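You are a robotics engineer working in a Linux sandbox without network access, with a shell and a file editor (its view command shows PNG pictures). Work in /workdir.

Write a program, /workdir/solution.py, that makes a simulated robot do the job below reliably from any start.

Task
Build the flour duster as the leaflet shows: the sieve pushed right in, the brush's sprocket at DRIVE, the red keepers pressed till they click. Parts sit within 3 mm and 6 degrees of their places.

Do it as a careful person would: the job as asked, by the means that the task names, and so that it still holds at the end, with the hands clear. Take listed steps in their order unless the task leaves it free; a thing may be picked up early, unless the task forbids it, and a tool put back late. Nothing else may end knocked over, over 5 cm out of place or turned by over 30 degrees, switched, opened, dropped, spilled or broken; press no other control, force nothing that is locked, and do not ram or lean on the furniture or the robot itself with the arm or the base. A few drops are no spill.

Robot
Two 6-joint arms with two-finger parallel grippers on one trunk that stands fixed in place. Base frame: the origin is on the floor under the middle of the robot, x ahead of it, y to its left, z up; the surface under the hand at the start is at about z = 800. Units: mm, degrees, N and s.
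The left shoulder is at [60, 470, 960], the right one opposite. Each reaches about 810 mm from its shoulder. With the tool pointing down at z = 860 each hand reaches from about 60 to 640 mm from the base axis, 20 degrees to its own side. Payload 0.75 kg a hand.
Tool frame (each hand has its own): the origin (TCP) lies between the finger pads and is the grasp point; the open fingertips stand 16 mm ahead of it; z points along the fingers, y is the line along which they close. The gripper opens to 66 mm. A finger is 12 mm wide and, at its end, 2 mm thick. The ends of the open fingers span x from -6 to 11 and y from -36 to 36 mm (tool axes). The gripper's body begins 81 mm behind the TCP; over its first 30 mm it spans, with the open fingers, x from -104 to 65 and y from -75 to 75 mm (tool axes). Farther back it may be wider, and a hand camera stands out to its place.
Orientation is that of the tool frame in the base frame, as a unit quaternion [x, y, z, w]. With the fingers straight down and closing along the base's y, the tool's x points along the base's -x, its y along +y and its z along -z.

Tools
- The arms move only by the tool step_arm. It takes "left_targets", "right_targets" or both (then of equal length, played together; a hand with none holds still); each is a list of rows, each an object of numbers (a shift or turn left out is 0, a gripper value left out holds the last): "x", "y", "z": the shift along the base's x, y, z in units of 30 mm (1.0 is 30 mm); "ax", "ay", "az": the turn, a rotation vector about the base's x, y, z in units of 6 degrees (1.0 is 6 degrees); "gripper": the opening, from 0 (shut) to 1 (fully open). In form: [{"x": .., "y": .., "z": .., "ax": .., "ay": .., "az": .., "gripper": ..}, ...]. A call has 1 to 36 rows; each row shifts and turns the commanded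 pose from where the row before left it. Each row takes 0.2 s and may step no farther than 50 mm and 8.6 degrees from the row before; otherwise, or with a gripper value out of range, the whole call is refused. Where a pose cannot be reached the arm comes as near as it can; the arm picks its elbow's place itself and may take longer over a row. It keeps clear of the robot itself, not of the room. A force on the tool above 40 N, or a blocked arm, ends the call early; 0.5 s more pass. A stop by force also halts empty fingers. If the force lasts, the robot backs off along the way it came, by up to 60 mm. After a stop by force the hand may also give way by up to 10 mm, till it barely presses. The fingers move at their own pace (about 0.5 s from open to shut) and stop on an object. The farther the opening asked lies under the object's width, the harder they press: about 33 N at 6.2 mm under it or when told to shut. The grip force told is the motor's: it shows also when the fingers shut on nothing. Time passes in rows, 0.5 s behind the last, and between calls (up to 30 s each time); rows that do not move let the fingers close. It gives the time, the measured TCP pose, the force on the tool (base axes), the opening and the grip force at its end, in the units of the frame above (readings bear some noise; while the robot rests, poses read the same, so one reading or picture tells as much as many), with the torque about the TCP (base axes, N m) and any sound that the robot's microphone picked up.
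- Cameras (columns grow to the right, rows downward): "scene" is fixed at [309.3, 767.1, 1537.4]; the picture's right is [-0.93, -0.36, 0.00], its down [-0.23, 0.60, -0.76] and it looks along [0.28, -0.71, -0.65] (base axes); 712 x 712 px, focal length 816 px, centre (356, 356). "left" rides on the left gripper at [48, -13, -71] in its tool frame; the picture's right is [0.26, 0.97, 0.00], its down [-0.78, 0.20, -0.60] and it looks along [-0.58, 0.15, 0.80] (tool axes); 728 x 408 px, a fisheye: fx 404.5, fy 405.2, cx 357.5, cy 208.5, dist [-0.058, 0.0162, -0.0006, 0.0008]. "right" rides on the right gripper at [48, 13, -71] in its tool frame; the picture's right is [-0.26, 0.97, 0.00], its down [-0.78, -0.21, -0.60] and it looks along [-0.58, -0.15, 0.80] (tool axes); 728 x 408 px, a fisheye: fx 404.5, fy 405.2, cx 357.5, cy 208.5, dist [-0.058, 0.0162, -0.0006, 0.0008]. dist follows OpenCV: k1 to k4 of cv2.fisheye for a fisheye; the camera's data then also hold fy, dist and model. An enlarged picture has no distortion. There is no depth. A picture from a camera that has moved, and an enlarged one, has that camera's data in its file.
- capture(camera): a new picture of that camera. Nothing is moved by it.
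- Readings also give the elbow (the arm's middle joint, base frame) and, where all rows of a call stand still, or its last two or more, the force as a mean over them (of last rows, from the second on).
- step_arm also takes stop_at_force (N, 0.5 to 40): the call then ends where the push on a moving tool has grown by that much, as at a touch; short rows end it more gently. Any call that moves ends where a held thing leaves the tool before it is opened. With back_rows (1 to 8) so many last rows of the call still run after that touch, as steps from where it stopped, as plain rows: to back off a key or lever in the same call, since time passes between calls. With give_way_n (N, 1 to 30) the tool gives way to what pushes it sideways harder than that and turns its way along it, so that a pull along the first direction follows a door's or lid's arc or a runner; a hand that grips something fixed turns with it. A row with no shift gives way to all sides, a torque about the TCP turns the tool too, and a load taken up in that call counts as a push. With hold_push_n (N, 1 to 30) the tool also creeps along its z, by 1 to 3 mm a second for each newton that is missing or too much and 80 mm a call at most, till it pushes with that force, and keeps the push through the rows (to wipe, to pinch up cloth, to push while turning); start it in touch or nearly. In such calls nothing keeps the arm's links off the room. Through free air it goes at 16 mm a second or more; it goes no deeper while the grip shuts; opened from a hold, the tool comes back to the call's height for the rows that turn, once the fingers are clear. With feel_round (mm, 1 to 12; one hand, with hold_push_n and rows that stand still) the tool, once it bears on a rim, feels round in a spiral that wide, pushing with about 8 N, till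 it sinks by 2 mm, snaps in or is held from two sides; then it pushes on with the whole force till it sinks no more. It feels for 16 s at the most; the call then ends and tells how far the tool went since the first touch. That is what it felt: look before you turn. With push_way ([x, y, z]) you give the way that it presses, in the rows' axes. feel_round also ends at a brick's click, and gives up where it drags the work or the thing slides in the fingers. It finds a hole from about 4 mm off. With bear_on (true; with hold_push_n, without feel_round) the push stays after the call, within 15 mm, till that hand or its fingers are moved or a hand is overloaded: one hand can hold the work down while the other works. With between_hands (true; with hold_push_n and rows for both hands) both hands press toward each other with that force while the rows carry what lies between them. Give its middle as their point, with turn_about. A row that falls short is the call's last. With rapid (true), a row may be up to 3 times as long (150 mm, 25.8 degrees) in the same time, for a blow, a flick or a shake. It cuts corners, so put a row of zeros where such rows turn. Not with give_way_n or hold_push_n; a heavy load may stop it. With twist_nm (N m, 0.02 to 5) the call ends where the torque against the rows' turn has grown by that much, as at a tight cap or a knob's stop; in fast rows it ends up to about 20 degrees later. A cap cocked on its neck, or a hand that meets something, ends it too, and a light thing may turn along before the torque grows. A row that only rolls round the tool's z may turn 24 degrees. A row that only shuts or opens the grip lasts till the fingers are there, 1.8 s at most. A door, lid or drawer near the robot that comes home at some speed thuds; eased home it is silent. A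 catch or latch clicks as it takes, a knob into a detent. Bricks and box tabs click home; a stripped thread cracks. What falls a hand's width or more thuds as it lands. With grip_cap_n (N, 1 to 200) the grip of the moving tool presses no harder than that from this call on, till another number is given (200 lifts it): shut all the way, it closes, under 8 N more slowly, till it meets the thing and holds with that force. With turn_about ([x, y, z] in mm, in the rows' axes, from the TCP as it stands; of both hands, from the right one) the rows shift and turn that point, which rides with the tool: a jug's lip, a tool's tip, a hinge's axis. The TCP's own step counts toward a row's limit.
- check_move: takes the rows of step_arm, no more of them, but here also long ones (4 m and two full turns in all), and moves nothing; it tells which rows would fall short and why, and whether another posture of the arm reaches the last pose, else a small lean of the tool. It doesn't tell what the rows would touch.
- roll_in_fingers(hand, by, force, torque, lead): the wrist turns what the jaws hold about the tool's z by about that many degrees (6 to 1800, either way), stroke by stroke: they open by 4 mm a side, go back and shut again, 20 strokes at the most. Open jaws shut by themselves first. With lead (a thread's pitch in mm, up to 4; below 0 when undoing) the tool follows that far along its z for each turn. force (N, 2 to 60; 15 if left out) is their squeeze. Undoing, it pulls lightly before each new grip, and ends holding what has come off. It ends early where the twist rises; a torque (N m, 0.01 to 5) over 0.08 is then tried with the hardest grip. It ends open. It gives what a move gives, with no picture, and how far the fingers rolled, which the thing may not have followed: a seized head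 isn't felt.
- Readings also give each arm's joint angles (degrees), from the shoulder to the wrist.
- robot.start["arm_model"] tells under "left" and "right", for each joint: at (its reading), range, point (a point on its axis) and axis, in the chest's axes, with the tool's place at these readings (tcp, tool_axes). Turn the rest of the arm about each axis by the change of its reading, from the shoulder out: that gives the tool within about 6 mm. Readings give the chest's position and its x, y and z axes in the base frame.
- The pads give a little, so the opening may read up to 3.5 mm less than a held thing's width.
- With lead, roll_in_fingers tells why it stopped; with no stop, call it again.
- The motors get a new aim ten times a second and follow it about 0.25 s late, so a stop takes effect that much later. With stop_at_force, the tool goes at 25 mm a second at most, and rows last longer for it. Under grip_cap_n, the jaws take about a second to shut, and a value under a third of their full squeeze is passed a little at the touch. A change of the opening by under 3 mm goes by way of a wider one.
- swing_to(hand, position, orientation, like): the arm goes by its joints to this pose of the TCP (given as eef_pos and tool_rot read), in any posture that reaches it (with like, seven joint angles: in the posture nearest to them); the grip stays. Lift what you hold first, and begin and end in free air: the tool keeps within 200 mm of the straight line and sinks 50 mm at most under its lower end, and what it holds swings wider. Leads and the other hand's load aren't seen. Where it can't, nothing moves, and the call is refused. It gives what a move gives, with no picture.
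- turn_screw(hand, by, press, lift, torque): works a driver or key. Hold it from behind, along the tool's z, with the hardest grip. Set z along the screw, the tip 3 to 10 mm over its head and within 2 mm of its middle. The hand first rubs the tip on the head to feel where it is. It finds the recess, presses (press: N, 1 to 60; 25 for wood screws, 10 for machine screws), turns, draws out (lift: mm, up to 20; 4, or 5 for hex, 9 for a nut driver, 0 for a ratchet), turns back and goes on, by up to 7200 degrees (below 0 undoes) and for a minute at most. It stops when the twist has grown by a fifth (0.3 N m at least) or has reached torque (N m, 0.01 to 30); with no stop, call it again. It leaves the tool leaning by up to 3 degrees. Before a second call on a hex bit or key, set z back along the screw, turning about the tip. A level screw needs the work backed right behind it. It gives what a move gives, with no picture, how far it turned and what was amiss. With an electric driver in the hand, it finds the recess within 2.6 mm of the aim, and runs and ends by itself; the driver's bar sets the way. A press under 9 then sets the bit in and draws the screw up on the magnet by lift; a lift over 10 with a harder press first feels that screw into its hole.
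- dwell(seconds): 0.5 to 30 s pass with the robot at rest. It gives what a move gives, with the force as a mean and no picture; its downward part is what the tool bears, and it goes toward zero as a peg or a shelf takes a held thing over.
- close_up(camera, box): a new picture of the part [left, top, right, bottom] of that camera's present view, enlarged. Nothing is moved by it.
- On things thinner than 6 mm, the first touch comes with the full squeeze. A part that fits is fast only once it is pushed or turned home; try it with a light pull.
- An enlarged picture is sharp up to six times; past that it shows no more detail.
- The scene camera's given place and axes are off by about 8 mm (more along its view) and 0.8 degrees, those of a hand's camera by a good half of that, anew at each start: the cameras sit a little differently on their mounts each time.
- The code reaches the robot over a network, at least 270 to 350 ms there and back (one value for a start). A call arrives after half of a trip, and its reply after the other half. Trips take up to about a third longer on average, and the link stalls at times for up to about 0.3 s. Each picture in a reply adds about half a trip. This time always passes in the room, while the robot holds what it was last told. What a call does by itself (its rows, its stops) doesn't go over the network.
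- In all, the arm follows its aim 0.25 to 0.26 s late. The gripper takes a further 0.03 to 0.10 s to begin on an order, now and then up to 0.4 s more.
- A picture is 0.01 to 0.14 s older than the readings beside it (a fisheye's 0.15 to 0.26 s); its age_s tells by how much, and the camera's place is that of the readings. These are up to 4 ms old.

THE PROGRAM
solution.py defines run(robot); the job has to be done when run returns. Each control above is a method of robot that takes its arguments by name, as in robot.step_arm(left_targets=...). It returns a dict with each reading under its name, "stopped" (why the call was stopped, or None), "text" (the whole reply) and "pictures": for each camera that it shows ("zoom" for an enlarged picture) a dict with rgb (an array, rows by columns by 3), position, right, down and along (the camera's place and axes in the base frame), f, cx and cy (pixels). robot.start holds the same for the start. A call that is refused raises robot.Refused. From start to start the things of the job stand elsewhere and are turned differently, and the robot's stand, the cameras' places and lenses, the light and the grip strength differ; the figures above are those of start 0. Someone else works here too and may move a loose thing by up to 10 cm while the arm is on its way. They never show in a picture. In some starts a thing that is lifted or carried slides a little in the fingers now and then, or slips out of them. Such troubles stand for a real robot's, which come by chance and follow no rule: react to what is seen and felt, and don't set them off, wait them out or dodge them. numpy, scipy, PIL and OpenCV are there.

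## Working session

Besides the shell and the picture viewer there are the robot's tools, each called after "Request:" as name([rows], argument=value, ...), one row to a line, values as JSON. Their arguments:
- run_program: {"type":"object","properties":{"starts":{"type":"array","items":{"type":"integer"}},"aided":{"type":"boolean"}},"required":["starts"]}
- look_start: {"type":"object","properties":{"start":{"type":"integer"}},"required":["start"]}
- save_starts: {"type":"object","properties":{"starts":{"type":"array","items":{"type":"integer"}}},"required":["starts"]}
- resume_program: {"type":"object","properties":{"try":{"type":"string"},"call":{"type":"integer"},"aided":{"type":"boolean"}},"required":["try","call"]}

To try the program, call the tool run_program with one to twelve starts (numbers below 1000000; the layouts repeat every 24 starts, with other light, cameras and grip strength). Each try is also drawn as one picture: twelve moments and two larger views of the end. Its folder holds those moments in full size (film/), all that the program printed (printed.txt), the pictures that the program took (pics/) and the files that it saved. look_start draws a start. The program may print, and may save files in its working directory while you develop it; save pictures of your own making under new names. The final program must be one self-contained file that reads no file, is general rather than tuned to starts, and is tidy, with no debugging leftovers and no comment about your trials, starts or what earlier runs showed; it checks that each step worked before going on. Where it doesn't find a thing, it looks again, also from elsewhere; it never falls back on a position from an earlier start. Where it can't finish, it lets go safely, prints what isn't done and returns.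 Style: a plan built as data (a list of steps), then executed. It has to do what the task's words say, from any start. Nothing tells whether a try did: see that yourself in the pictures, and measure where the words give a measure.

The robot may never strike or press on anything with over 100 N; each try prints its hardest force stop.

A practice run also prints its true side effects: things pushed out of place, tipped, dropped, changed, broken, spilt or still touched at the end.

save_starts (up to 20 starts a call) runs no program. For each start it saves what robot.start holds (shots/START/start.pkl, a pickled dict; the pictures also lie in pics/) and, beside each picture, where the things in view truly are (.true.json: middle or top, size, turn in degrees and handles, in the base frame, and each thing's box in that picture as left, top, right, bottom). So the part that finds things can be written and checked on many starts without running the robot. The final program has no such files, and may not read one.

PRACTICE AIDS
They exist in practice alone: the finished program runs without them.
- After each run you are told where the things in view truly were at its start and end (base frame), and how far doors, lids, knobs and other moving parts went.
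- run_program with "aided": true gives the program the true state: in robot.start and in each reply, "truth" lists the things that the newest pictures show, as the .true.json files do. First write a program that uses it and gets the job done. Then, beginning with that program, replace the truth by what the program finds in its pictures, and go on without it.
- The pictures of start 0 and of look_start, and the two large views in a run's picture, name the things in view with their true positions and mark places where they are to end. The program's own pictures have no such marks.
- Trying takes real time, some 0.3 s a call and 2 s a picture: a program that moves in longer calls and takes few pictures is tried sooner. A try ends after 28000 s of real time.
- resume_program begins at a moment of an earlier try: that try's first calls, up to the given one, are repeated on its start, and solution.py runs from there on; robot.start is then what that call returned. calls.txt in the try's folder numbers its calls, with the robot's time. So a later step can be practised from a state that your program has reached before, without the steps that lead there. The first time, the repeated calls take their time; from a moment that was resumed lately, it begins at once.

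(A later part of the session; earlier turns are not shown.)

```bash
cd /workdir; wc -l src/*.py dev/*.py; cat src/a_geometry.py; cat src/b_models.py
```

```text
   210 src/a_geometry.py
   123 src/b_models.py
   313 src/c_vision.py
   238 src/d_arm.py
   311 src/e_world.py
   574 src/f_skills.py
    50 src/g_main.py
   109 dev/base.py
   122 dev/cad.py
    25 dev/data.py
     4 dev/ed.py
    15 dev/fp.py
   134 dev/hooks.py
    18 dev/mj.py
    13 dev/mv.py
    42 dev/nu.py
     7 dev/off.py
    14 dev/parts.py
    25 dev/shapes.py
     9 dev/t1.py
    11 dev/t10.py
    25 dev/t11.py
    19 dev/t12.py
     9 dev/t13.py
    13 dev/t14.py
    12 dev/t15.py
    19 dev/t16.py
    15 dev/t17.py
     7 dev/t18.py
    18 dev/t19.py
    26 dev/t2.py
    41 dev/t20.py
    31 dev/t21.py
     8 dev/t22.py
    14 dev/t23.py
    19 dev/t24.py
    14 dev/t25.py
    13 dev/t26.py
    20 dev/t27.py
    21 dev/t28.py
    21 dev/t29.py
    12 dev/t3.py
    14 dev/t4.py
     9 dev/t5.py
     4 dev/t6.py
    21 dev/t7.py
    14 dev/t8.py
     9 dev/t9.py
    21 dev/util.py
    18 dev/why.py
    40 dev/x1.py
    20 dev/x2.py
  2914 total
import collections
import contextlib
import itertools
import re

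import cv2
import numpy as np
from scipy.optimize import least_squares
from scipy.spatial import ConvexHull
from scipy.spatial.transform import Rotation

# ---------------------------------------------------------------- geometry

X, Y, Z = np.eye(3)
TABLE = 800.0


def rot(vector):
    return cv2.Rodrigues(np.radians(np.asarray(vector, float)))[0]


def rotvec(matrix):
    return Rotation.from_matrix(matrix[:3, :3]).as_rotvec(degrees=True)


def pose(rotation=None, place=(0, 0, 0)):
    T = np.eye(4)
    if rotation is not None:
        T[:3, :3] = rotation
    T[:3, 3] = place
    return T


def shift(x=0.0, y=0.0, z=0.0):
    return pose(None, (x, y, z))


def turn(axis, angle):
    return pose(rot(axis * angle))


def flat(x, y, z, yaw):
    return pose(rot(Z * yaw), (x, y, z))


def levelled(T):
    return flat(T[0, 3], T[1, 3], TABLE, heading(T[:, 0]))


def inverse(T):
    return pose(T[:3, :3].T, -T[:3, :3].T @ T[:3, 3])


def apply(T, points):
    return np.asarray(points, float) @ T[:3, :3].T + T[:3, 3]


def nudge(T, step):
    """T moved by a shift and a rotation vector given in its own axes."""
    return T @ pose(rot(step[3:]), step[:3])


def gap(A, B):
    """Distance (mm) and angle (degrees) between two poses."""
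    return norm(A[:3, 3] - B[:3, 3]), norm(rotvec(A[:3, :3].T @ B[:3, :3]))


def blend(A, B, t):
    return pose(A[:3, :3] @ rot(t * rotvec(A[:3, :3].T @ B[:3, :3])), (1 - t) * A[:3, 3] + t * B[:3, 3])


def norm(vector):
    return float(np.linalg.norm(vector))


def unit(vectors):
    vectors = np.asarray(vectors, float)
    return vectors / (np.linalg.norm(vectors, axis=-1, keepdims=True) + 1e-12)


def angle_between(a, b):
    return float(np.degrees(np.arccos(np.clip(unit(a) @ unit(b), -1, 1))))


def heading(vector):
    return float(np.degrees(np.arctan2(vector[1], vector[0])))


def first(entry):
    return entry[0]


def wrap(angle):
    return (angle + 180) % 360 - 180


# ---------------------------------------------------------------- solids


def box(x0, x1, y0, y1, z0, z1):
    return np.array(list(itertools.product((x0, x1), (y0, y1), (z0, z1))), float)


def bevelled(bevel, *limits):
    corners = box(*limits)
    inward = np.sign(corners.mean(0) - corners) * bevel
    return np.vstack([corners + inward * (1 - axis) for axis in np.eye(3)])


def prism(axis, start, end, outline):
    """A convex outline in the other two axes, drawn out along one axis."""
    return np.array([np.insert(np.array(p, float), axis, at) for at in (start, end) for p in outline])


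def rod(x0, x1, radius, sides=20):
    angles = np.arange(sides) * 2 * np.pi / sides
    return prism(0, x0, x1, radius * np.stack([np.cos(angles), np.sin(angles)], 1))


def mirrored(pieces, *axes):
    for axis in axes:
        pieces = pieces + [p * (1 - 2 * axis) for p in pieces]
    return pieces


class Solid:
    """A union of convex pieces, with points sampled along its edges."""

    def __init__(self, pieces, colours=None, step=2.0):
        self.pieces = pieces
        self.colours = colours if isinstance(colours, list) else [colours] * len(pieces)
        self.corners = np.vstack(pieces)
        self.low, self.high = self.corners.min(0), self.corners.max(0)
        self.middle = (self.low + self.high) / 2
        self.radius = np.linalg.norm(self.corners - self.middle, axis=1).max()
        faces, samples, first = [], [], 0
        for index, piece in enumerate(pieces):
            planes = ConvexHull(piece).equations
            planes = planes[np.unique(planes.round(4) + 0.0, axis=0, return_index=True)[1]]
            faces.append(planes)
            on = np.abs(piece @ planes[:, :3].T + planes[:, 3]) < 1e-4
            for i, j in itertools.combinations(range(len(piece)), 2):
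                shared = np.flatnonzero(on[i] & on[j])
                if len(shared) > 1:
                    count = norm(piece[i] - piece[j]) / step
                    count = int(min(count, 8 + count / 2) + (0.618 * (i + j)) % 1)
                    samples += [(first + i, first + j, index, (k + 0.5) / count, *planes[shared[:2], :3].ravel())
                                for k in range(count)]
            first += len(piece)
        most = max(map(len, faces))
        self.planes = np.array([np.vstack([f] + [f[:1]] * (most - len(f))) for f in faces])
        samples = np.array(samples)
        a, b = self.corners[samples[:, 0].astype(int)], self.corners[samples[:, 1].astype(int)]
        points, along = a + (b - a) * samples[:, 3:4], unit(b - a)
        side = unit(np.cross(along, (0.31, 0.53, 0.79)))
        filled = np.mean([self.depth(points + 0.1 * (side * np.cos(w) + np.cross(along, side) * np.sin(w))) > -1e-6
                          for w in np.arange(36) * np.pi / 18], 0)
        self.sharp = (samples[:, 4:7] * samples[:, 7:10]).sum(1) < 0.9
        self.samples, self.points, self.along = samples, points, along
        self.only(lambda _: np.where(self.sharp, np.abs(filled - 0.5) > 0.04, True) & (filled < 0.9))
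        self.skin = np.vstack([self.corners, self.points[::max(1, int(2.5 / step))]])

    def only(self, test):
        """Keeps the edge points that pass the test."""
        keep = test(self.points)
        self.samples, self.points, self.along, self.sharp = (
            values[keep] for values in (self.samples, self.points, self.along, self.sharp))
        self.normals = self.samples[:, 4:].reshape(-1, 2, 3)
        self.owner = self.samples[:, 2].astype(int)
        return self

    def depth(self, points):
        """How deep points lie in the solid; below zero outside."""
        return -(np.tensordot(points, self.planes[..., :3], (1, 2)) + self.planes[..., 3]).max(2).min(1)

    def hides(self, points, eye, grown=-0.05):
        start = np.tensordot(points, self.planes[..., :3], (1, 2)) + self.planes[..., 3] - grown
        rate = self.planes[..., :3] @ eye + self.planes[..., 3] - grown - start
        at = -start / np.where(np.abs(rate) < 1e-9, 1e-9, rate)
        enter, leave = np.where(rate < 0, at, 0).max(2), np.where(rate >= 0, at, 1).min(2)
        return (np.maximum(enter, 0) < np.minimum(leave, 1)).any(1)

    def edges_seen(self, eye, most, among=True):
        """The numbers of so many edge points, at the most, that are seen from a place."""
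        facing = np.einsum('nfj,nj->nf', self.normals, eye - self.points) > 0
        seen = thinned(np.flatnonzero(np.where(self.sharp, facing.any(1), facing[:, 0] != facing[:, 1]) & among), most)
        return seen[~self.hides(self.points[seen], eye)]


def thinned(values, most):
    return values[np.linspace(0, len(values) - 1, min(most, len(values))).astype(int)]


def clearance(these, those, enough=20.0):
    """The least gap between two lists of (solid, pose), as far as it is under enough."""
    least = enough
    for one, other in itertools.product(these, those):
        if norm(apply(one[1], one[0].middle) - apply(other[1], other[0].middle)) < one[0].radius + other[0].radius + least:
            for (solid, T), (skin, S) in ((one, other), (other, one)):
                points = apply(inverse(T) @ S, skin.skin)
                points = points[((points > solid.low - least) & (points < solid.high + least)).all(1)]
                if len(points):
                    least = min(least, -solid.depth(points).max())
                if least < -2:
                    return least
    return least


def corners_of(solids):
    return np.vstack([apply(T, solid.corners) for solid, T in solids])
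from a_geometry import *
# ---------------------------------------------------------------- the hand and the parts

Grip = collections.namedtuple('Grip', 'pose width opening cost')
PAD, TIP = np.array([2.2, 0, 11]), np.array([2.2, 0, 16])
WIDE = 66.0

WEDGE = np.vstack([box(-2.83, 7.2, 0, 1.53, 16, 16), box(-20.1, 16.06, 4.99, 22.94, -30, -30)])[::2]
KNUCKLE = np.vstack([WEDGE[4:], box(-31, 25, 6, 26, -76, -53)])
FINGERS = [Solid([WEDGE * (1, side, 1), KNUCKLE * (1, side, 1)], step=3) for side in (1, -1)]
PALM = Solid([box(-104, 65, -75, 75, -200, -81), box(-35, 35, -75, 75, -81, -76), box(32, 60, -32, 32, -81, -68)], step=12)
FOREARM = Solid([box(-50, 50, -50, 50, -300, 50)], step=15)
FINGER_EDGES = Solid(mirrored([WEDGE + (0, WIDE / 2, 0)], Y), step=1).only(lambda points: points[:, 2] > -24)
BOARD = Solid([box(-131, 131, -131, 131, 0, 8)], step=8)
BOARD_WITH_RESTS = Solid([box(-131, 131, -131, 131, 0, 36)], step=8)
STORES = Solid([box(-30, 300, 228, 500, 0, 260), box(-135, -30, 250, 340, 0, 75)], step=30)


def hand_at(T, opening):
    return [(FINGERS[0], T @ shift(y=opening / 2)), (FINGERS[1], T @ shift(y=-opening / 2)), (PALM, T)]


def grips(places, closing, width, tilts, cost=0.0, down=-Z, spare=16):
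    """Tool poses in a part's frame: the pads at a place, tilted about the line along which they close."""
    found = []
    for place, y, tilt in itertools.product(places, (closing, -closing), tilts):
        z = rot(closing * tilt) @ down
        R = np.array([np.cross(y, z), y, z]).T
        found.append(Grip(pose(R, place - R @ PAD), width, min(width + spare, WIDE), cost))
    return found


def turns(rests, step, upto=360):
    return [rot(Z * yaw) @ R for R in rests for yaw in np.arange(0, upto, step)]


class Part:
    """A kind of part: its shape and look, how it can lie and how it can be gripped."""

    def __init__(self, pieces, colours, area, rotations, grips, step=2.0, twins=(), lookalikes=(), rests=(), round_=False):
        self.solid = Solid(pieces, colours, step)
        self.colour = next((c for c in self.solid.colours if c), None)
        self.coloured = {colour: [p for p, c in zip(pieces, self.solid.colours) if c == colour]
                         for colour in self.solid.colours if colour}
        self.area, self.rotations, self.grips, self.round = area, rotations, grips, round_
        self.twins = [np.eye(4), *twins]
        self.lookalikes = [pose(R, self.solid.middle - R @ self.solid.middle) for R in lookalikes]
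        self.rests = [np.eye(3), *rests]

    def tidy(self, T):
        """The same pose without the roll that a round part does not show."""
        if not self.round:
            return T
        side = unit(np.cross(Z, T[:3, 0]))
        return pose(np.array([T[:3, 0], side, np.cross(T[:3, 0], side)]).T, T[:3, 3])


def slider(top):
    """The flanges and core that bearings and keepers share, chamfered at the foot."""
    flange = prism(1, -16, 16, [(7.6, 0), (5.7, 0), (4.4, 1.3), (4.4, top), (7.6, top)])
    core = prism(0, -4.4, 4.4, [(side * y, z) for side in (1, -1) for y, z in ((10.3, 0), (11.6, 1.3), (11.6, top))])
    return mirrored([flange], X) + [core]


UPRIGHT, HALF_TURN = np.eye(3), turn(Z, 180)
LYING = [rot(Y * 90), rot(X * 90)]
ANY_WAY = (turns([UPRIGHT, rot(X * 180)] + [rot(axis * 20) for axis in (X, -X, Y, -Y)], 15, 180) + turns(LYING, 15))
ALL_ROUND = np.arange(-180, 180, 7.5)
ASLANT = [tilt for tilt in ALL_ROUND if 29 < abs(tilt) % 180 < 151]
FROM_ABOVE = np.arange(-52.5, 53, 7.5)

TROUGH = Part(
    mirrored([box(90, 98, 12, 31, 42.3, 88)], X, Y)
    + mirrored([box(88, 120, -60, 60, 5, 10), box(90, 98, -31, 31, 10, 42.3), box(85, 90, -28, 28, 27.4, 29.8),
                box(85, 90, -28, 28, 33.2, 34.8), prism(2, 24.7, 36.2, [(90, -31), (98, -31), (98, -52), (94, -52)])], X)
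    + [box(-90, 90, 28, 31, 22.7, 88), box(-90, 90, -31, -28, 37, 88),
       prism(0, -90, 90, [(-28, 27), (-28, 29.8), (-37, 29.8), (-52.5, 26.3), (-52, 23.5)])],
    None, 0, turns([UPRIGHT], 6),
    grips([(x, 0, 79) for x in (-40, 0, 40)], Y, 62, FROM_ABOVE)
    + grips([(x, y, 79) for x in (-35, 0, 35) for y in (-29.5, 29.5)], Y, 3, FROM_ABOVE, 2, spare=20)
    + grips([(x, y, 79) for x in (-66, 66) for y in (-29.5, 29.5)], Y, 3, FROM_ABOVE, 3, spare=20)
    + grips([(x, y, 79) for x in (-94, 94) for y in (-20, 20)], X, 8, FROM_ABOVE, 4),
    lookalikes=[rot(Z * 180)])

SIEVE = Part(
    [prism(2, 0.5, 3.2, [(side * x, y) for side in (1, -1) for x, y in ((89, -7.3), (89, 47.5), (86, 51.3))]),
     box(-85.8, 85.8, -10.3, -7.3, 0.5, 11.9), box(-15.8, 15.8, -51.2, -10.3, 1.1, 12.6)],
    [None, None, 'blue'], 1600, turns([UPRIGHT], 7.5),
    grips([(0, y, 9) for y in (-38, -28)], X, 32, FROM_ABOVE)
    + grips([(x, -8.8, 12) for x in (-72, -45, 45, 72)], Y, 3, FROM_ABOVE, 8, spare=14))

BEARING = Part(
    slider(10) + mirrored([box(4.4, 7.6, 6.46, 16, 10, 18.2)], X, Y)
    + mirrored([prism(0, -4.4, 4.4, [(4.33, 10), (11.6, 10), (11.6, 18.2), (6.33, 18.2), (4.33, 15.5)])], Y),
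    'white', 550, ANY_WAY,
    grips([(0, 0, 7.5)], X, 15.2, ALL_ROUND) + grips([(0, 0, 9.3)], X, 15.2, ALL_ROUND, 1)
    + grips([(0, 0, 9.3)], Y, 32, ASLANT, 2) + grips([(-7, 0, 9.3), (7, 0, 9.3)], Y, 32, ASLANT, 7)
    + grips([(0, 0, 15)], X, 15.2, FROM_ABOVE, 7) + grips([(0, 0, 15)], Y, 32, FROM_ABOVE, 7),
    1.0, [HALF_TURN], [rot(X * 180), rot(Y * 180)], LYING)

KEEPER = Part(
    slider(27), 'red', 900, ANY_WAY,
    grips([(0, 0, 22.5)], X, 15.2, FROM_ABOVE) + grips([(0, 0, 13.5)], X, 15.2, ALL_ROUND, 1)
    + grips([(0, 0, 13.5)], Y, 32, ASLANT, 2) + grips([(-7, 0, 13.5), (7, 0, 13.5)], Y, 32, ASLANT, 7)
    + grips([(0, 0, 19)], Y, 32, FROM_ABOVE, 7),
    1.0, [HALF_TURN], [rot(X * 180), rot(X * 90), rot(X * -90)], LYING)

BRUSH = Part(
    [rod(-70, 70, 20.6), rod(-84.1, 84.1, 7), rod(-106.8, 116.2, 4), rod(107.5, 111, 17)],
    ['tan', None, None, 'gold'], 5700, turns([UPRIGHT], 7.5),
    [grip for roll in (0, -20, 20, -40, 40)
     for grip in grips([(0, 0, 0)], rot(X * roll) @ Y, 41.2, FROM_ABOVE, abs(roll) / 10, rot(X * roll) @ -Z, 20)],
    lookalikes=[rot(Z * 180)], round_=True)

SPROCKET_GRIPS = grips([(109.3, 0, 1)], Y, 34, FROM_ABOVE, spare=14)

LID = Part(
    [box(-99, 99, -32, 32, 8, 11), bevelled(1.5, -27, 27, -6.8, 6.8, 10, 32),
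     np.vstack([box(-85.6, 85.6, -27.4, 27.4, 2.4, 8), box(-83.2, 83.2, -25, 25, 0, 0)[::2]])],
    'blue', 10000, turns([UPRIGHT], 7.5, 180),
    grips([(0, 0, 22)], Y, 13.6, FROM_ABOVE, spare=20) + grips([(x, 0, 22) for x in (-16, 16)], Y, 13.6, FROM_ABOVE, 2)
    + grips([(0, 0, 22)], X, 54, FROM_ABOVE, 2),
    twins=[HALF_TURN])
```

```bash
cd /workdir; cat src/d_arm.py
```

```text
from c_vision import *
# ---------------------------------------------------------------- cameras and arms

UPPER, FORE, WRIST = np.array([59.55, 0, 300]), 300.0, 199.7
LOWEST, HIGHEST = np.array([-150, -95, 33, -110, 14, -168]), np.array([150, 66, 160, 110, 121, 168])
PLAY = np.array([0.14, 0.7, 0.36, 0.13, 0.17, 0.13])
SIDESTEP = np.array([0.5, 0, 0, -0.6, 0, 0.6])
HAND_CORNERS = np.vstack([FINGERS[0].corners + (0, 8, 0), FINGERS[1].corners - (0, 8, 0), PALM.corners])


class Setback(Exception):
    """Something went otherwise than planned."""


class Link:
    """The robot's controls. It notes the sounds of keepers that click in or pop out."""

    def __init__(self, robot):
        self.robot, self.start, self.heard = robot, robot.start, []

    def call(self, control, **arguments):
        try:
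            reply = getattr(self.robot, control)(**arguments)
        except self.robot.Refused as refusal:
            raise Setback('%s was refused: %s' % (control, refusal)) from None
        self.heard += re.findall('snap|click|pop', str(reply.get('heard', '')))
        return reply


def aimed(azimuth, tilt, roll=0.0):
    """The rotation of a tool that points down, tilted towards an azimuth."""
    return rot(Z * azimuth) @ rot(Y * (180 - tilt)) @ rot(Z * roll)


def sunk(T):
    """How far a hand at T must rise to stand clear of the table."""
    return np.maximum(TABLE + 0.6 - (T[..., 2, :3] @ HAND_CORNERS.T).min(-1) - T[..., 2, 3], 0)


def camera_pose(data):
    axes = np.array([data['right'], data['down'], data['along']]).T
    return pose(Rotation.from_matrix(axes).as_matrix(), data['position'])


class Camera:
    """A camera on its carrier. fix is how far it sits from where it is said to be."""

    def __init__(self, link, name):
        self.link, self.name, self.fix = link, name, np.eye(4)
        data = link.start['pictures'][name]
        self.lens = Picture(data, inverse(self.reading) @ camera_pose(data))

    @property
    def eye(self):
        return apply(self.carrier @ self.fix, self.lens.camera[:3, 3])

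    def develop(self, data):
        return Picture(data, self.carrier @ self.fix @ inverse(self.reading) @ camera_pose(data))

    def whole(self):
        return self.develop(self.link.call('capture', camera=self.name)['pictures'][self.name])

    def zoom(self, points):
        """A picture that shows these points as large as it can."""
        size = self.lens.size
        pixels = np.clip(self.lens.project(apply(inverse(self.carrier @ self.fix), points)), 0, size)
        half = np.minimum(max(np.ptp(pixels, axis=0).max() / 2, 60), size / 2)
        if half[0] > 260:
            return self.whole()
        middle = np.clip((pixels.min(0) + pixels.max(0)) / 2, half, size - half)
        frame = [int(v) for v in (*(middle - half), *(middle + half))]
        return self.develop(self.link.call('close_up', camera=self.name, box=frame)['pictures']['zoom'])


class SceneCamera(Camera):
    def __init__(self, link):
        self.carrier = self.reading = camera_pose(link.start['pictures']['scene'])
        self.joints = None
        super().__init__(link, 'scene')


class Arm(Camera):
    """An arm with its hand and camera. offsets is how far its joints stand from their readings,
    play how far their aims lead them against friction, and push how much farther to press."""

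    def __init__(self, link, name, sign):
        self.name, self.sign = name, sign
        self.shoulder = np.array(link.start['chest position']) + (60, 470 * sign, 0)
        self.offsets, self.play, self.push = np.zeros((3, 6))
        self.home = pose(aimed(0, 0), (150, 260 * sign, 1060))
        self.load, self.hold, self.gripped, self.setbacks = None, None, 0.0, 0
        self.read(link.start)
        super().__init__(link, name)

    def read(self, reply):
        self.reading = pose(Rotation.from_quat(reply[self.name + '_tool_rot']).as_matrix(), reply[self.name + '_eef_pos'])
        self.joints = self.backward(self.reading, 0)
        self.width = reply[self.name + '_width']
        self.reply = reply

    @property
    def tcp(self):
        return self.forward(self.joints + self.offsets)

    carrier = tcp

    @property
    def emptied(self):
        return self.width < min(1.5, self.gripped / 2)

    def solids(self, T=None, opening=None):
        """The hand and what it holds, with the tool at T."""
        T = self.tcp if T is None else T
        load = [(self.load.part.solid, T @ self.hold)] if self.load else []
        return hand_at(T, self.width if opening is None else opening) + load

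    def bulk(self, T, opening=None):
        """The hand, what it holds and the forearm, with the tool at T."""
        q = self.backward(T)
        forearm = pose(rot(Z * q[0]) @ rot(Y * (q[1] + q[2])), apply(T, -Z * WRIST))
        return self.solids(T, opening) + [(FOREARM, forearm)]

    def forward(self, q):
        upper = rot(Z * q[0]) @ rot(Y * q[1])
        fore = upper @ rot(Y * q[2])
        R = fore @ rot(Z * q[3]) @ rot(Y * q[4]) @ rot(Z * q[5])
        return pose(R, self.shoulder + upper @ UPPER + fore[:, 2] * FORE + R[:, 2] * WRIST)

    def backward(self, T, least_bend=21):
        """The joint angles for poses; one that is out of reach is drawn in till the elbow is a little bent."""
        x, y, z = T[..., :3, 0], T[..., :3, 1], T[..., :3, 2]
        wrist = T[..., :3, 3] - z * WRIST - self.shoulder
        upper, crook, height = norm(UPPER), np.arctan2(UPPER[0], UPPER[2]), wrist[..., 2]
        farthest = upper ** 2 + FORE ** 2 + 2 * upper * FORE * np.cos(np.radians(least_bend))
        out = np.minimum(np.hypot(wrist[..., 0], wrist[..., 1]), np.sqrt(np.maximum(farthest - height ** 2, 1)))
        bend = np.arccos(np.clip((out ** 2 + height ** 2 - upper ** 2 - FORE ** 2) / (2 * upper * FORE), -1, 1))
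        swing = np.arctan2(wrist[..., 1], wrist[..., 0])
        pitch = np.arctan2(out, height) - np.arctan2(FORE * np.sin(bend), upper + FORE * np.cos(bend)) + bend
        c, s, cp, sp = np.cos(swing), np.sin(swing), np.cos(pitch), np.sin(pitch)

        def in_forearm(v):
            ahead = v[..., 0] * c + v[..., 1] * s
            return ahead * cp - v[..., 2] * sp, v[..., 1] * c - v[..., 0] * s, ahead * sp + v[..., 2] * cp

        zx, zy, zz = in_forearm(z)
        return np.degrees(np.stack([swing, pitch - bend - crook, bend + crook, np.arctan2(zy, zx), np.arccos(np.clip(zz, -1, 1)),
                                    np.arctan2(in_forearm(y)[2], -in_forearm(x)[2])], -1))

    def strain(self, T):
        """How awkward tool poses are; infinite beyond a joint's range or with the hand in the table."""
        q = self.backward(T) - self.offsets
        tilt = np.degrees(np.arccos(np.clip(-T[..., 2, 2], -1, 1)))
        cost = sum((np.maximum(beyond, 0) / scale) ** 2 for beyond, scale in (
            (75 - q[..., 2], 22), (46 - q[..., 2], 5), (q[..., 2] - 135, 15), (np.abs(q[..., 3]), 60),
            (np.abs(q[..., 4] - 68) - 38, 10), (np.abs(q[..., 5]), 130), (tilt, 45)))
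        return np.where(((q > LOWEST) & (q < HIGHEST)).all(-1) & (sunk(T) < 0.1), cost, np.inf)

    def send(self, rows, **options):
        for start in range(0, len(rows), 36):
            self.read(self.link.call('step_arm', **{self.name + '_targets': rows[start:start + 36]}, **options))
            trouble = self.reply['stopped'] or next((self.reply[key] for key in self.reply if 'out of reach' in key), None)
            if trouble:
                self.play, self.push = np.zeros((2, 6))
                raise Setback('the %s arm did not get there: %s' % (self.name, trouble))

    def follow(self, path, opening=None, pressing=False, learning=None, play=0.0):
        """Goes through tool poses, a row each, with the aim led ahead of each moving joint by its play.
        While it is pressing, what each move falls short by is added to the push; else the next move makes
        up for a share of it, which is learning if that is given. A stretched arm goes slowly."""
        course = np.vstack([self.joints, self.backward(np.array(path)) - self.offsets])
        aim, rows = self.forward(self.joints + self.play + self.push), []
        self.push = self.push * pressing
        for before, target in zip(course, course[1:]):
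            play = np.clip(play + 8 * (target - before), -PLAY, PLAY)
            last, aim = aim, self.forward(target + play + self.push)
            step = np.r_[(aim[:3, 3] - last[:3, 3]) / 30, rotvec(aim @ inverse(last)) / 6]
            haste = np.abs(target - before)[:3].max() * 7 / (min(before[2], target[2], 100) - 18).clip(8)
            count = int(max(norm(step[:3]) / 1.6, norm(step[3:]) / 1.4, haste)) + 1
            rows += [dict(zip(('x', 'y', 'z', 'ax', 'ay', 'az'), map(float, step / count))) for _ in range(count)]
        if opening is not None and abs(opening - self.width) > 3:
            rows[0]['gripper'] = opening / WIDE
        self.send(rows + [{'x': 0.0}])
        lead = play + course[-1] - self.joints
        self.play = np.clip(lead, -PLAY, PLAY)
        if pressing:
            self.push += lead - self.play
        else:
            driven = (course[-1] - course[-3:][0]) * np.sign(play) > 0.4
            self.play += (learning or 0.7 * driven) * (play - self.play)

    def go(self, *poses, pace=12.0, **options):
        """Goes straight from pose to pose, pace millimetres a row."""
        self.follow(straight([self.tcp, *poses], pace), **options)

    def miss(self, T):
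        """What the fingertips have yet to go to reach T."""
        return apply(T, TIP) - apply(self.tcp, TIP)

    def reach(self, T, near, tries=3):
        """Corrects till the fingertips are near T or bear on something; along the fingers twice as much will do."""
        for _ in range(tries):
            bearing = -T[:3, 2] @ self.reply[self.name + '_contact_force'] > 16 and self.miss(T) @ T[:3, 2] > 0
            if not bearing and (norm(self.miss(T) @ T[:3, :3] * (1, 1, 0.5)) > near or gap(self.tcp, T)[1] > 1.5):
                self.go(T)

    def home_in(self, T, way, axes, slack):
        """Comes in to T again and again from one side, so that friction acts alike and the miss is taken out,
        till that is within slack along these axes. Gives whether it got there."""
        side = self.forward(self.backward(shift(*-9 * way) @ T) + SIDESTEP)
        for count in range(14):
            path = straight([self.tcp, side], 12) + [side, blend(side, T, 0.5), T]
            self.follow(path, learning=0.25 + 0.6 / (1 + count))
            if (np.abs(self.miss(T) @ axes) < np.array(slack) * (1 + 0.06 * count)).all():
                return True
        return False

    def feel_in(self, way):
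        """Feels round with what is held till it sinks in."""
        self.relax()
        with contextlib.suppress(Setback):
            self.send([{'x': 0.0}] * 2, hold_push_n=8, feel_round=4, push_way=list(map(float, way)))
        self.play = np.zeros(6)

    def relax(self, keep=False):
        """Takes back what the aim leads by, or all of it but the play."""
        self.follow([self.tcp], play=self.play * keep)

    def jaws(self, opening):
        self.send([{'gripper': min(opening / WIDE, 1.0)}])


def straight(poses, pace):
    path = []
    for A, B in zip(poses, poses[1:]):
        distance, angle = gap(A, B)
        count = int(max(distance, 5 * angle) / pace) + 1
        path += [blend(A, B, (k + 1) / count) for k in range(count)]
    return path
```

```bash
cd /workdir; cat src/e_world.py
```

```text
from d_arm import *
# ---------------------------------------------------------------- what is where, and how the hands get there

SURE = 1.3


class Thing:
    """A part on the table. seat is its pose in the trough once it is fitted."""

    def __init__(self, name, part):
        self.name, self.part, self.pose, self.seat, self.latched = name, part, None, None, False

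    @property
    def middle(self):
        return apply(self.pose, self.part.solid.middle)

    @property
    def solid(self):
        return self.part.solid, self.pose


def around(place, radius):
    return place + radius * np.vstack([np.eye(3), -np.eye(3), unit(box(-1, 1, -1, 1, -1, 1))])


class World:
    def __init__(self, robot):
        self.link = Link(robot)
        self.scene = SceneCamera(self.link)
        self.arms = self.left, self.right = Arm(self.link, 'left', 1), Arm(self.link, 'right', -1)
        self.trough = Thing('trough', TROUGH)
        self.things = [self.trough] + [Thing(name, part) for name, part in (
            ('lid', LID), ('sieve', SIEVE), ('brush', BRUSH), ('keeper', KEEPER), ('keeper', KEEPER),
            ('bearing', BEARING), ('bearing', BEARING))]
        self.boards, self.fence, self.fingertips, self.front, self.room = [], [], {}, None, None

    # ---- room to move

    def other(self, arm):
        return self.right if arm is self.left else self.left

    def loose(self, *but):
        """The things that are known and in no hand."""
        return [thing for thing in self.things if thing.pose is not None and thing not in but
                and all(arm.load is not thing for arm in self.arms)]

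    def obstacles(self, *but):
        return [thing.solid for thing in self.loose(*but)] + [(BOARD, T) for T in self.boards]

    def inset(self, points):
        """How far points lie in from the table's near edge."""
        return (points[..., :2] - self.room[:2, 3]) @ self.room[:2, 0] + 400

    def put(self, thing, T):
        """Notes where a thing is; what is fitted goes with the trough."""
        thing.pose = T
        if thing is self.trough:
            self.front = -T[:3, 1]
            for fitted in self.things:
                if fitted.seat is not None:
                    fitted.pose = T @ fitted.seat

    def sweep(self, arm, goal, opening):
        """Tool poses on the way to a goal by the joints, swung out as far as it takes to pass the other arm."""
        start, end, other = arm.joints + arm.offsets, arm.backward(goal), self.other(arm)
        distance, angle = gap(arm.tcp, goal)
        ranked = []
        for swing in (0, 8, 16, 26, 38):
            rows = int(max(distance / 33, angle / 7, np.abs(end - start).max() / 8) + swing / 2) + 1
            course = np.linspace(start, end, 2 * rows + 1)
            course[:, 0] += arm.sign * swing * np.minimum(4 * (0.5 - np.abs(np.linspace(-0.5, 0.5, len(course)))), 1)
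            poses = [arm.forward(q) for q in course]
            nearby = other.bulk(other.tcp) + self.fence * bool(swing)
            crowding = np.mean([22 - max(clearance(arm.bulk(T, opening), nearby, 22), 0) for T in poses])
            ranked.append((crowding + swing / 100, poses))
            if crowding == 0 or distance < 60 and angle < 20:
                break
        return min(ranked, key=first)[1]

    def route(self, arm, goal, opening):
        """The lowest way to a pose that keeps clear of everything: up, across and down."""
        sweep = self.sweep(arm, goal, opening)
        corners = corners_of(arm.solids(np.eye(4), opening))
        obstacles = [thing.solid for thing in self.loose()] + [(BOARD_WITH_RESTS, T) for T in self.boards]
        for height in (18, 45, 62, 85, 110, 135, 170)[gap(arm.tcp, goal)[0] > 60:]:
            path = [arm.forward(arm.backward(shift(z=max(TABLE + height - apply(T, corners)[:, 2].min(), 0)) @ T))
                    for T in sweep]
            if all(clearance(arm.solids(T, opening), obstacles, 12) >= 12 for T in path):
                break
        rise = straight([arm.tcp, path[0]], 25) + [path[0]] if gap(arm.tcp, path[0])[0] > 3 else []
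        fall = [path[-1]] + straight([path[-1], goal], 20) if gap(path[-1], goal)[0] > 3 else []
        return rise + path[2::2] + fall

    def travel(self, arm, goal, opening=None, beside_other=False):
        if not beside_other:
            self.park(self.other(arm))
        arm.follow(self.route(arm, goal, max(opening or 0, arm.width)), opening)

    def park(self, arm):
        if gap(arm.tcp, arm.home)[0] > 40 and not arm.load:
            self.travel(arm, arm.home, beside_other=True)

    def viewpoints(self, thing, arms, place=None, distance=None, turn_by=50):
        """Tool poses from which a hand's camera sees the thing, the easiest first, as (arm, pose)."""
        place = thing.middle if place is None else place
        distance = distance or 150 + 1.05 * thing.part.solid.radius
        ranked = []
        for arm in arms:
            lens = arm.fix @ arm.lens.camera
            target = lens[:3, 3] + distance * unit(lens[:3, 2] - 0.22 * lens[:3, 1])
            rotations = [aimed(heading(place - arm.shoulder) + azimuth, tilt, roll) for azimuth, tilt, roll in itertools.product(
                np.arange(-turn_by, turn_by + 1, 25), (-10, 5, 20, 35), (-45, 0, 45))]
            poses = np.array([pose(R, place - R @ target) for R in rotations])
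            costs = arm.strain(poses) + np.linalg.norm(poses[:, :3, 3] - arm.tcp[:3, 3], axis=1) / 300
            costs += np.abs(poses[:, 2, :3] @ unit(target - lens[:3, 3]) + 0.77) * 6
            ranked += [(cost, arm, T) for cost, T in zip(costs, poses) if cost < np.inf and T[0, 3] > 200]
        hiders = [other.solid for other in self.loose(thing) if thing.seat is None or other is not self.trough]
        for _, arm, T in sorted(ranked, key=first):
            eye, other = apply(T, arm.lens.camera[:3, 3]), self.other(arm)
            busy = other.bulk(other.tcp if other.load else other.home)
            hidden = any(solid.hides(apply(inverse(S), [place]), apply(inverse(S), eye), 6)[0]
                         for solid, S in (busy[2:3] if thing is self.trough else hiders))
            if (not hidden and corners_of(arm.solids(T))[:, 2].min() > TABLE + 35
                    and clearance(arm.solids(T, WIDE), self.obstacles() + self.fence, 25) >= 25
                    and clearance(arm.bulk(T, WIDE), busy, 35) >= 35):
                yield arm, T

    # ---- seeing

    def picture(self, camera, points, *of):
        """A picture of some things, in which the hands and the other things count as hiding them."""
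        picture = camera.zoom(points)
        picture.hiders = [thing.solid for thing in self.loose(*of)
                          if angle_between(thing.middle - camera.eye, points.mean(0) - camera.eye) < 50]
        for arm in self.arms:
            if arm is camera or gap(arm.tcp, arm.home)[0] > 40:
                picture.hiders += [entry for entry in arm.solids()[:3 if arm.load in of else 4] if entry[0] is not PALM]
            if arm is camera and arm.load not in of:
                for solid, T in arm.solids()[:2]:
                    picture.cover(solid.pieces[:1], T)
        return picture

    def spot(self, thing, camera, place, span):
        """Looks for a thing within span of a place. Gives the rating and the pose."""
        picture = self.picture(camera, around(place, thing.part.solid.radius * 0.9 + span), thing)
        score, T = recognise(thing.part, picture, place, span)
        return score, thing.part.tidy(T)

    def grounded(self, part, T, eye):
        """A pose seen from afar, slid along the view till the part rests on the table or on a board."""
        ray = T[:3, 3] - eye
        on_board = any(np.abs(apply(inverse(board), T[:3, 3])[:2]).max() < 131 for board in self.boards)
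        return pose(None, ray * (TABLE + 8 * on_board - apply(T, part.solid.corners)[:, 2].min()) / ray[2]) @ T

    def overviews(self):
        """The scene camera, then the hand cameras from above the table."""
        for arm in self.arms:
            self.park(arm)
        yield self.scene
        for y, x, tilt in ((200, 330, 0), (-200, 330, 0), (-380, 400, 5), (400, 400, 5), (60, 300, -20), (380, 270, -25),
                           (-300, 270, -25), (130, 480, 10), (-130, 480, 10)):
            arm = self.left if y > 0 else self.right
            if not arm.load:
                self.travel(arm, pose(aimed(0, tilt), (x, y, 1050)))
                yield arm

    def leads(self, thing, picture):
        """Places in a picture where the thing may be, the likeliest first."""
        part = thing.part
        if part is TROUGH:
            places = [np.array([x, y, TABLE + 46.0]) for x in (420, 540, 660) for y in (-120, 0, 120)]
            found = [search(part, picture, place, 70, part.rotations[:30])[0] for place in places
                     if picture.shows(picture.project(place))]
        else:
            taken = [picture.project(other.middle) for other in self.loose() if other.part is part]
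            found = [search(part, picture, place, 50 if part.solid.radius > 50 else 10, part.rotations[::2])[0]
                     for place in blobs(part, picture)[:12]
                     if all(norm(picture.project(place) - at) > 18 * picture.scale(place) for at in taken)]
        return [apply(T, part.solid.middle) for _, T in sorted(found, key=first, reverse=True)[:3]]

    def survey(self, things):
        """Finds those of these things whose place is not known."""
        cameras = self.overviews()
        while missing := [thing for thing in things if thing.pose is None]:
            camera = next(cameras, None)
            if camera is None:
                raise Setback('the %s is nowhere to be seen' % missing[0].name)
            picture = camera.whole()
            for thing in missing:
                for place in self.leads(thing, picture):
                    score, T = self.spot(thing, camera, place, 0.25 * thing.part.solid.radius + 8)
                    T = self.stood(T, camera.eye) if thing is self.trough else self.grounded(thing.part, T, camera.eye)
                    if score > SURE and all(norm(T[:3, 3] - other.pose[:3, 3]) > 20
                                            for other in self.loose() if other.part is thing.part):
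                        self.put(thing, T)
                        break

    def examine(self, thing):
        """Takes a close look at a thing with a hand's camera; if it is gone, it is sought anew."""
        for _ in range(3):
            self.survey([thing])
            tried = []
            for arm, T in self.viewpoints(thing, [arm for arm in self.arms if not arm.load]):
                if all(gap(T, earlier)[1] > 35 for earlier in tried):
                    tried.append(T)
                    self.travel(arm, T, WIDE)
                    score, found = self.spot(thing, arm, thing.middle, 30)
                    if score > SURE:
                        return self.put(thing, self.stood(found, arm.eye) if thing is self.trough else found)
                    if len(tried) == 2 or score < 0.9:
                        break
            thing.pose = None
        raise Setback('the %s cannot be made out' % thing.name)

    def stood(self, T, eye):
        """The trough's pose level on the table, its front on the side where it is known to be."""
        ray = apply(T, TROUGH.solid.middle) - eye
        middle = eye + ray * (TABLE + TROUGH.solid.middle[2] - eye[2]) / ray[2]
        T = flat(middle[0], middle[1], TABLE, heading(T[:, 0]))
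        return T @ HALF_TURN if self.front is not None and T[:3, 1] @ self.front > 0 else T

    # ---- calibration

    def align_camera(self, arm):
        """Measures where a hand's camera sits, from its open fingers seen against the wall."""
        for tilt in (62, 75, 50):
            self.travel(arm, pose(aimed(0, tilt), (380, 200 * arm.sign, 1080)), WIDE, beside_other=True)
            picture = arm.zoom(apply(arm.tcp, FINGER_EDGES.points))
            T, score = free_fit(FINGER_EDGES, picture, arm.tcp, (3, 3, 0.3, 0.3))
            if score > 0.5:
                arm.fix = inverse(T) @ arm.tcp @ arm.fix
                self.fingertips[arm.name] = apply(inverse(arm.fix), PAD)
                return
        raise Setback('the %s fingers cannot be made out' % arm.name)

    def measure_arms(self):
        """Looks at the trough from many sides to learn how far joints and cameras are off."""
        self.survey([self.trough])
        sightings, votes = [], 0

        def note(camera, span):
            score, T = self.spot(self.trough, camera, self.trough.middle, span)
            if score < 1.15:
                return 0
            same = gap(T, self.trough.pose)[1] < 90
            sightings.append((camera, camera.joints, inverse(camera.carrier @ camera.fix) @ (T if same else T @ HALF_TURN)))
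            if self.calibrate(sightings) > 2.5:
                self.trough.pose = None
                raise Setback('the views of the trough disagree')
            return 1 if same else -1

        votes += note(self.scene, 30)
        for arm in self.arms:
            views = [T for _, T in self.viewpoints(self.trough, [arm], turn_by=75) if arm.strain(T) < 5]
            joints, taken, good = arm.backward(np.array(views)) * (2, 1, 1, 1, 1, 0.5), [0], 0
            while good < 4 and len(taken) < 9:
                self.travel(arm, views[taken[-1]])
                vote = note(arm, 40 if good else 70)
                votes, good = votes + vote, good + abs(vote)
                taken.append(np.linalg.norm(joints[:, None] - joints[taken], axis=2).min(1).argmax())
            if good < 4:
                self.trough.pose = None
                raise Setback('the trough is not where it was')
        if votes < 0:
            self.put(self.trough, self.trough.pose @ HALF_TURN)

    def calibrate(self, sightings):
        """Chooses the joint offsets, the cameras' fixes and the trough's pose that explain the
        sightings best. Gives the misfit that is left, in standard errors."""
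        cameras, start = [*self.arms, self.scene], self.trough.pose
        doubts = np.r_[np.tile([1.5, 0.4, 0.4, 3, 1.5, 2.5], 2), np.tile([5, 5, 5, 0.25, 0.25, 0.25], 2),
                       10, 10, 18, 0.8, 0.8, 0.8, 200, 200, 30]

        def misfits(values):
            values = values * doubts
            self.left.offsets, self.right.offsets = values[:6], values[6:12]
            for camera, fix in zip(cameras, values[12:30].reshape(3, 6)):
                camera.fix = nudge(np.eye(4), fix)
            self.put(self.trough, start @ flat(*values[30:32], 0, values[32]))
            rows = []
            for camera, joints, seen in sightings:
                carrier = camera.carrier if joints is None else camera.forward(joints + camera.offsets)
                expected = inverse(carrier @ camera.fix) @ self.trough.pose
                ray = apply(seen, TROUGH.solid.middle) - camera.lens.camera[:3, 3]
                miss = apply(expected, TROUGH.solid.middle) - apply(seen, TROUGH.solid.middle)
                depth = miss @ unit(ray)
                rows.append(np.r_[(miss - depth * unit(ray)) / (0.001 * norm(ray)), depth / (0.004 * norm(ray)),
                                  rotvec(inverse(seen) @ expected) / 0.25])
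            rows += [(apply(arm.fix, self.fingertips[arm.name]) - PAD) / 0.15 for arm in self.arms]
            return np.concatenate(rows)

        def all_misfits(values):
            return np.r_[misfits(values), values]

        values = least_squares(all_misfits, np.zeros(33), max_nfev=6).x
        values = least_squares(all_misfits, values, loss='soft_l1', f_scale=1.5, max_nfev=10).x
        return float(np.sqrt(np.mean(misfits(values) ** 2)))

    def find_parts(self):
        """Finds the boards and all parts. The table's edge and the stores on it go by the left board."""
        for camera in self.overviews():
            seen = boards_in(camera.whole())
            self.boards += [T for T in seen if all(gap(T, known)[0] > 150 for known in self.boards)]
            if len(self.boards) > 1:
                break
        else:
            raise Setback('the boards are nowhere to be seen')
        self.survey(self.things)
        board = max(self.boards, key=lambda T: T[1, 3])
        self.room = flat(*board[:3, 3], (heading(board[:, 0]) + 45) % 90 - 45)
        self.fence = [(STORES, self.room)]
```

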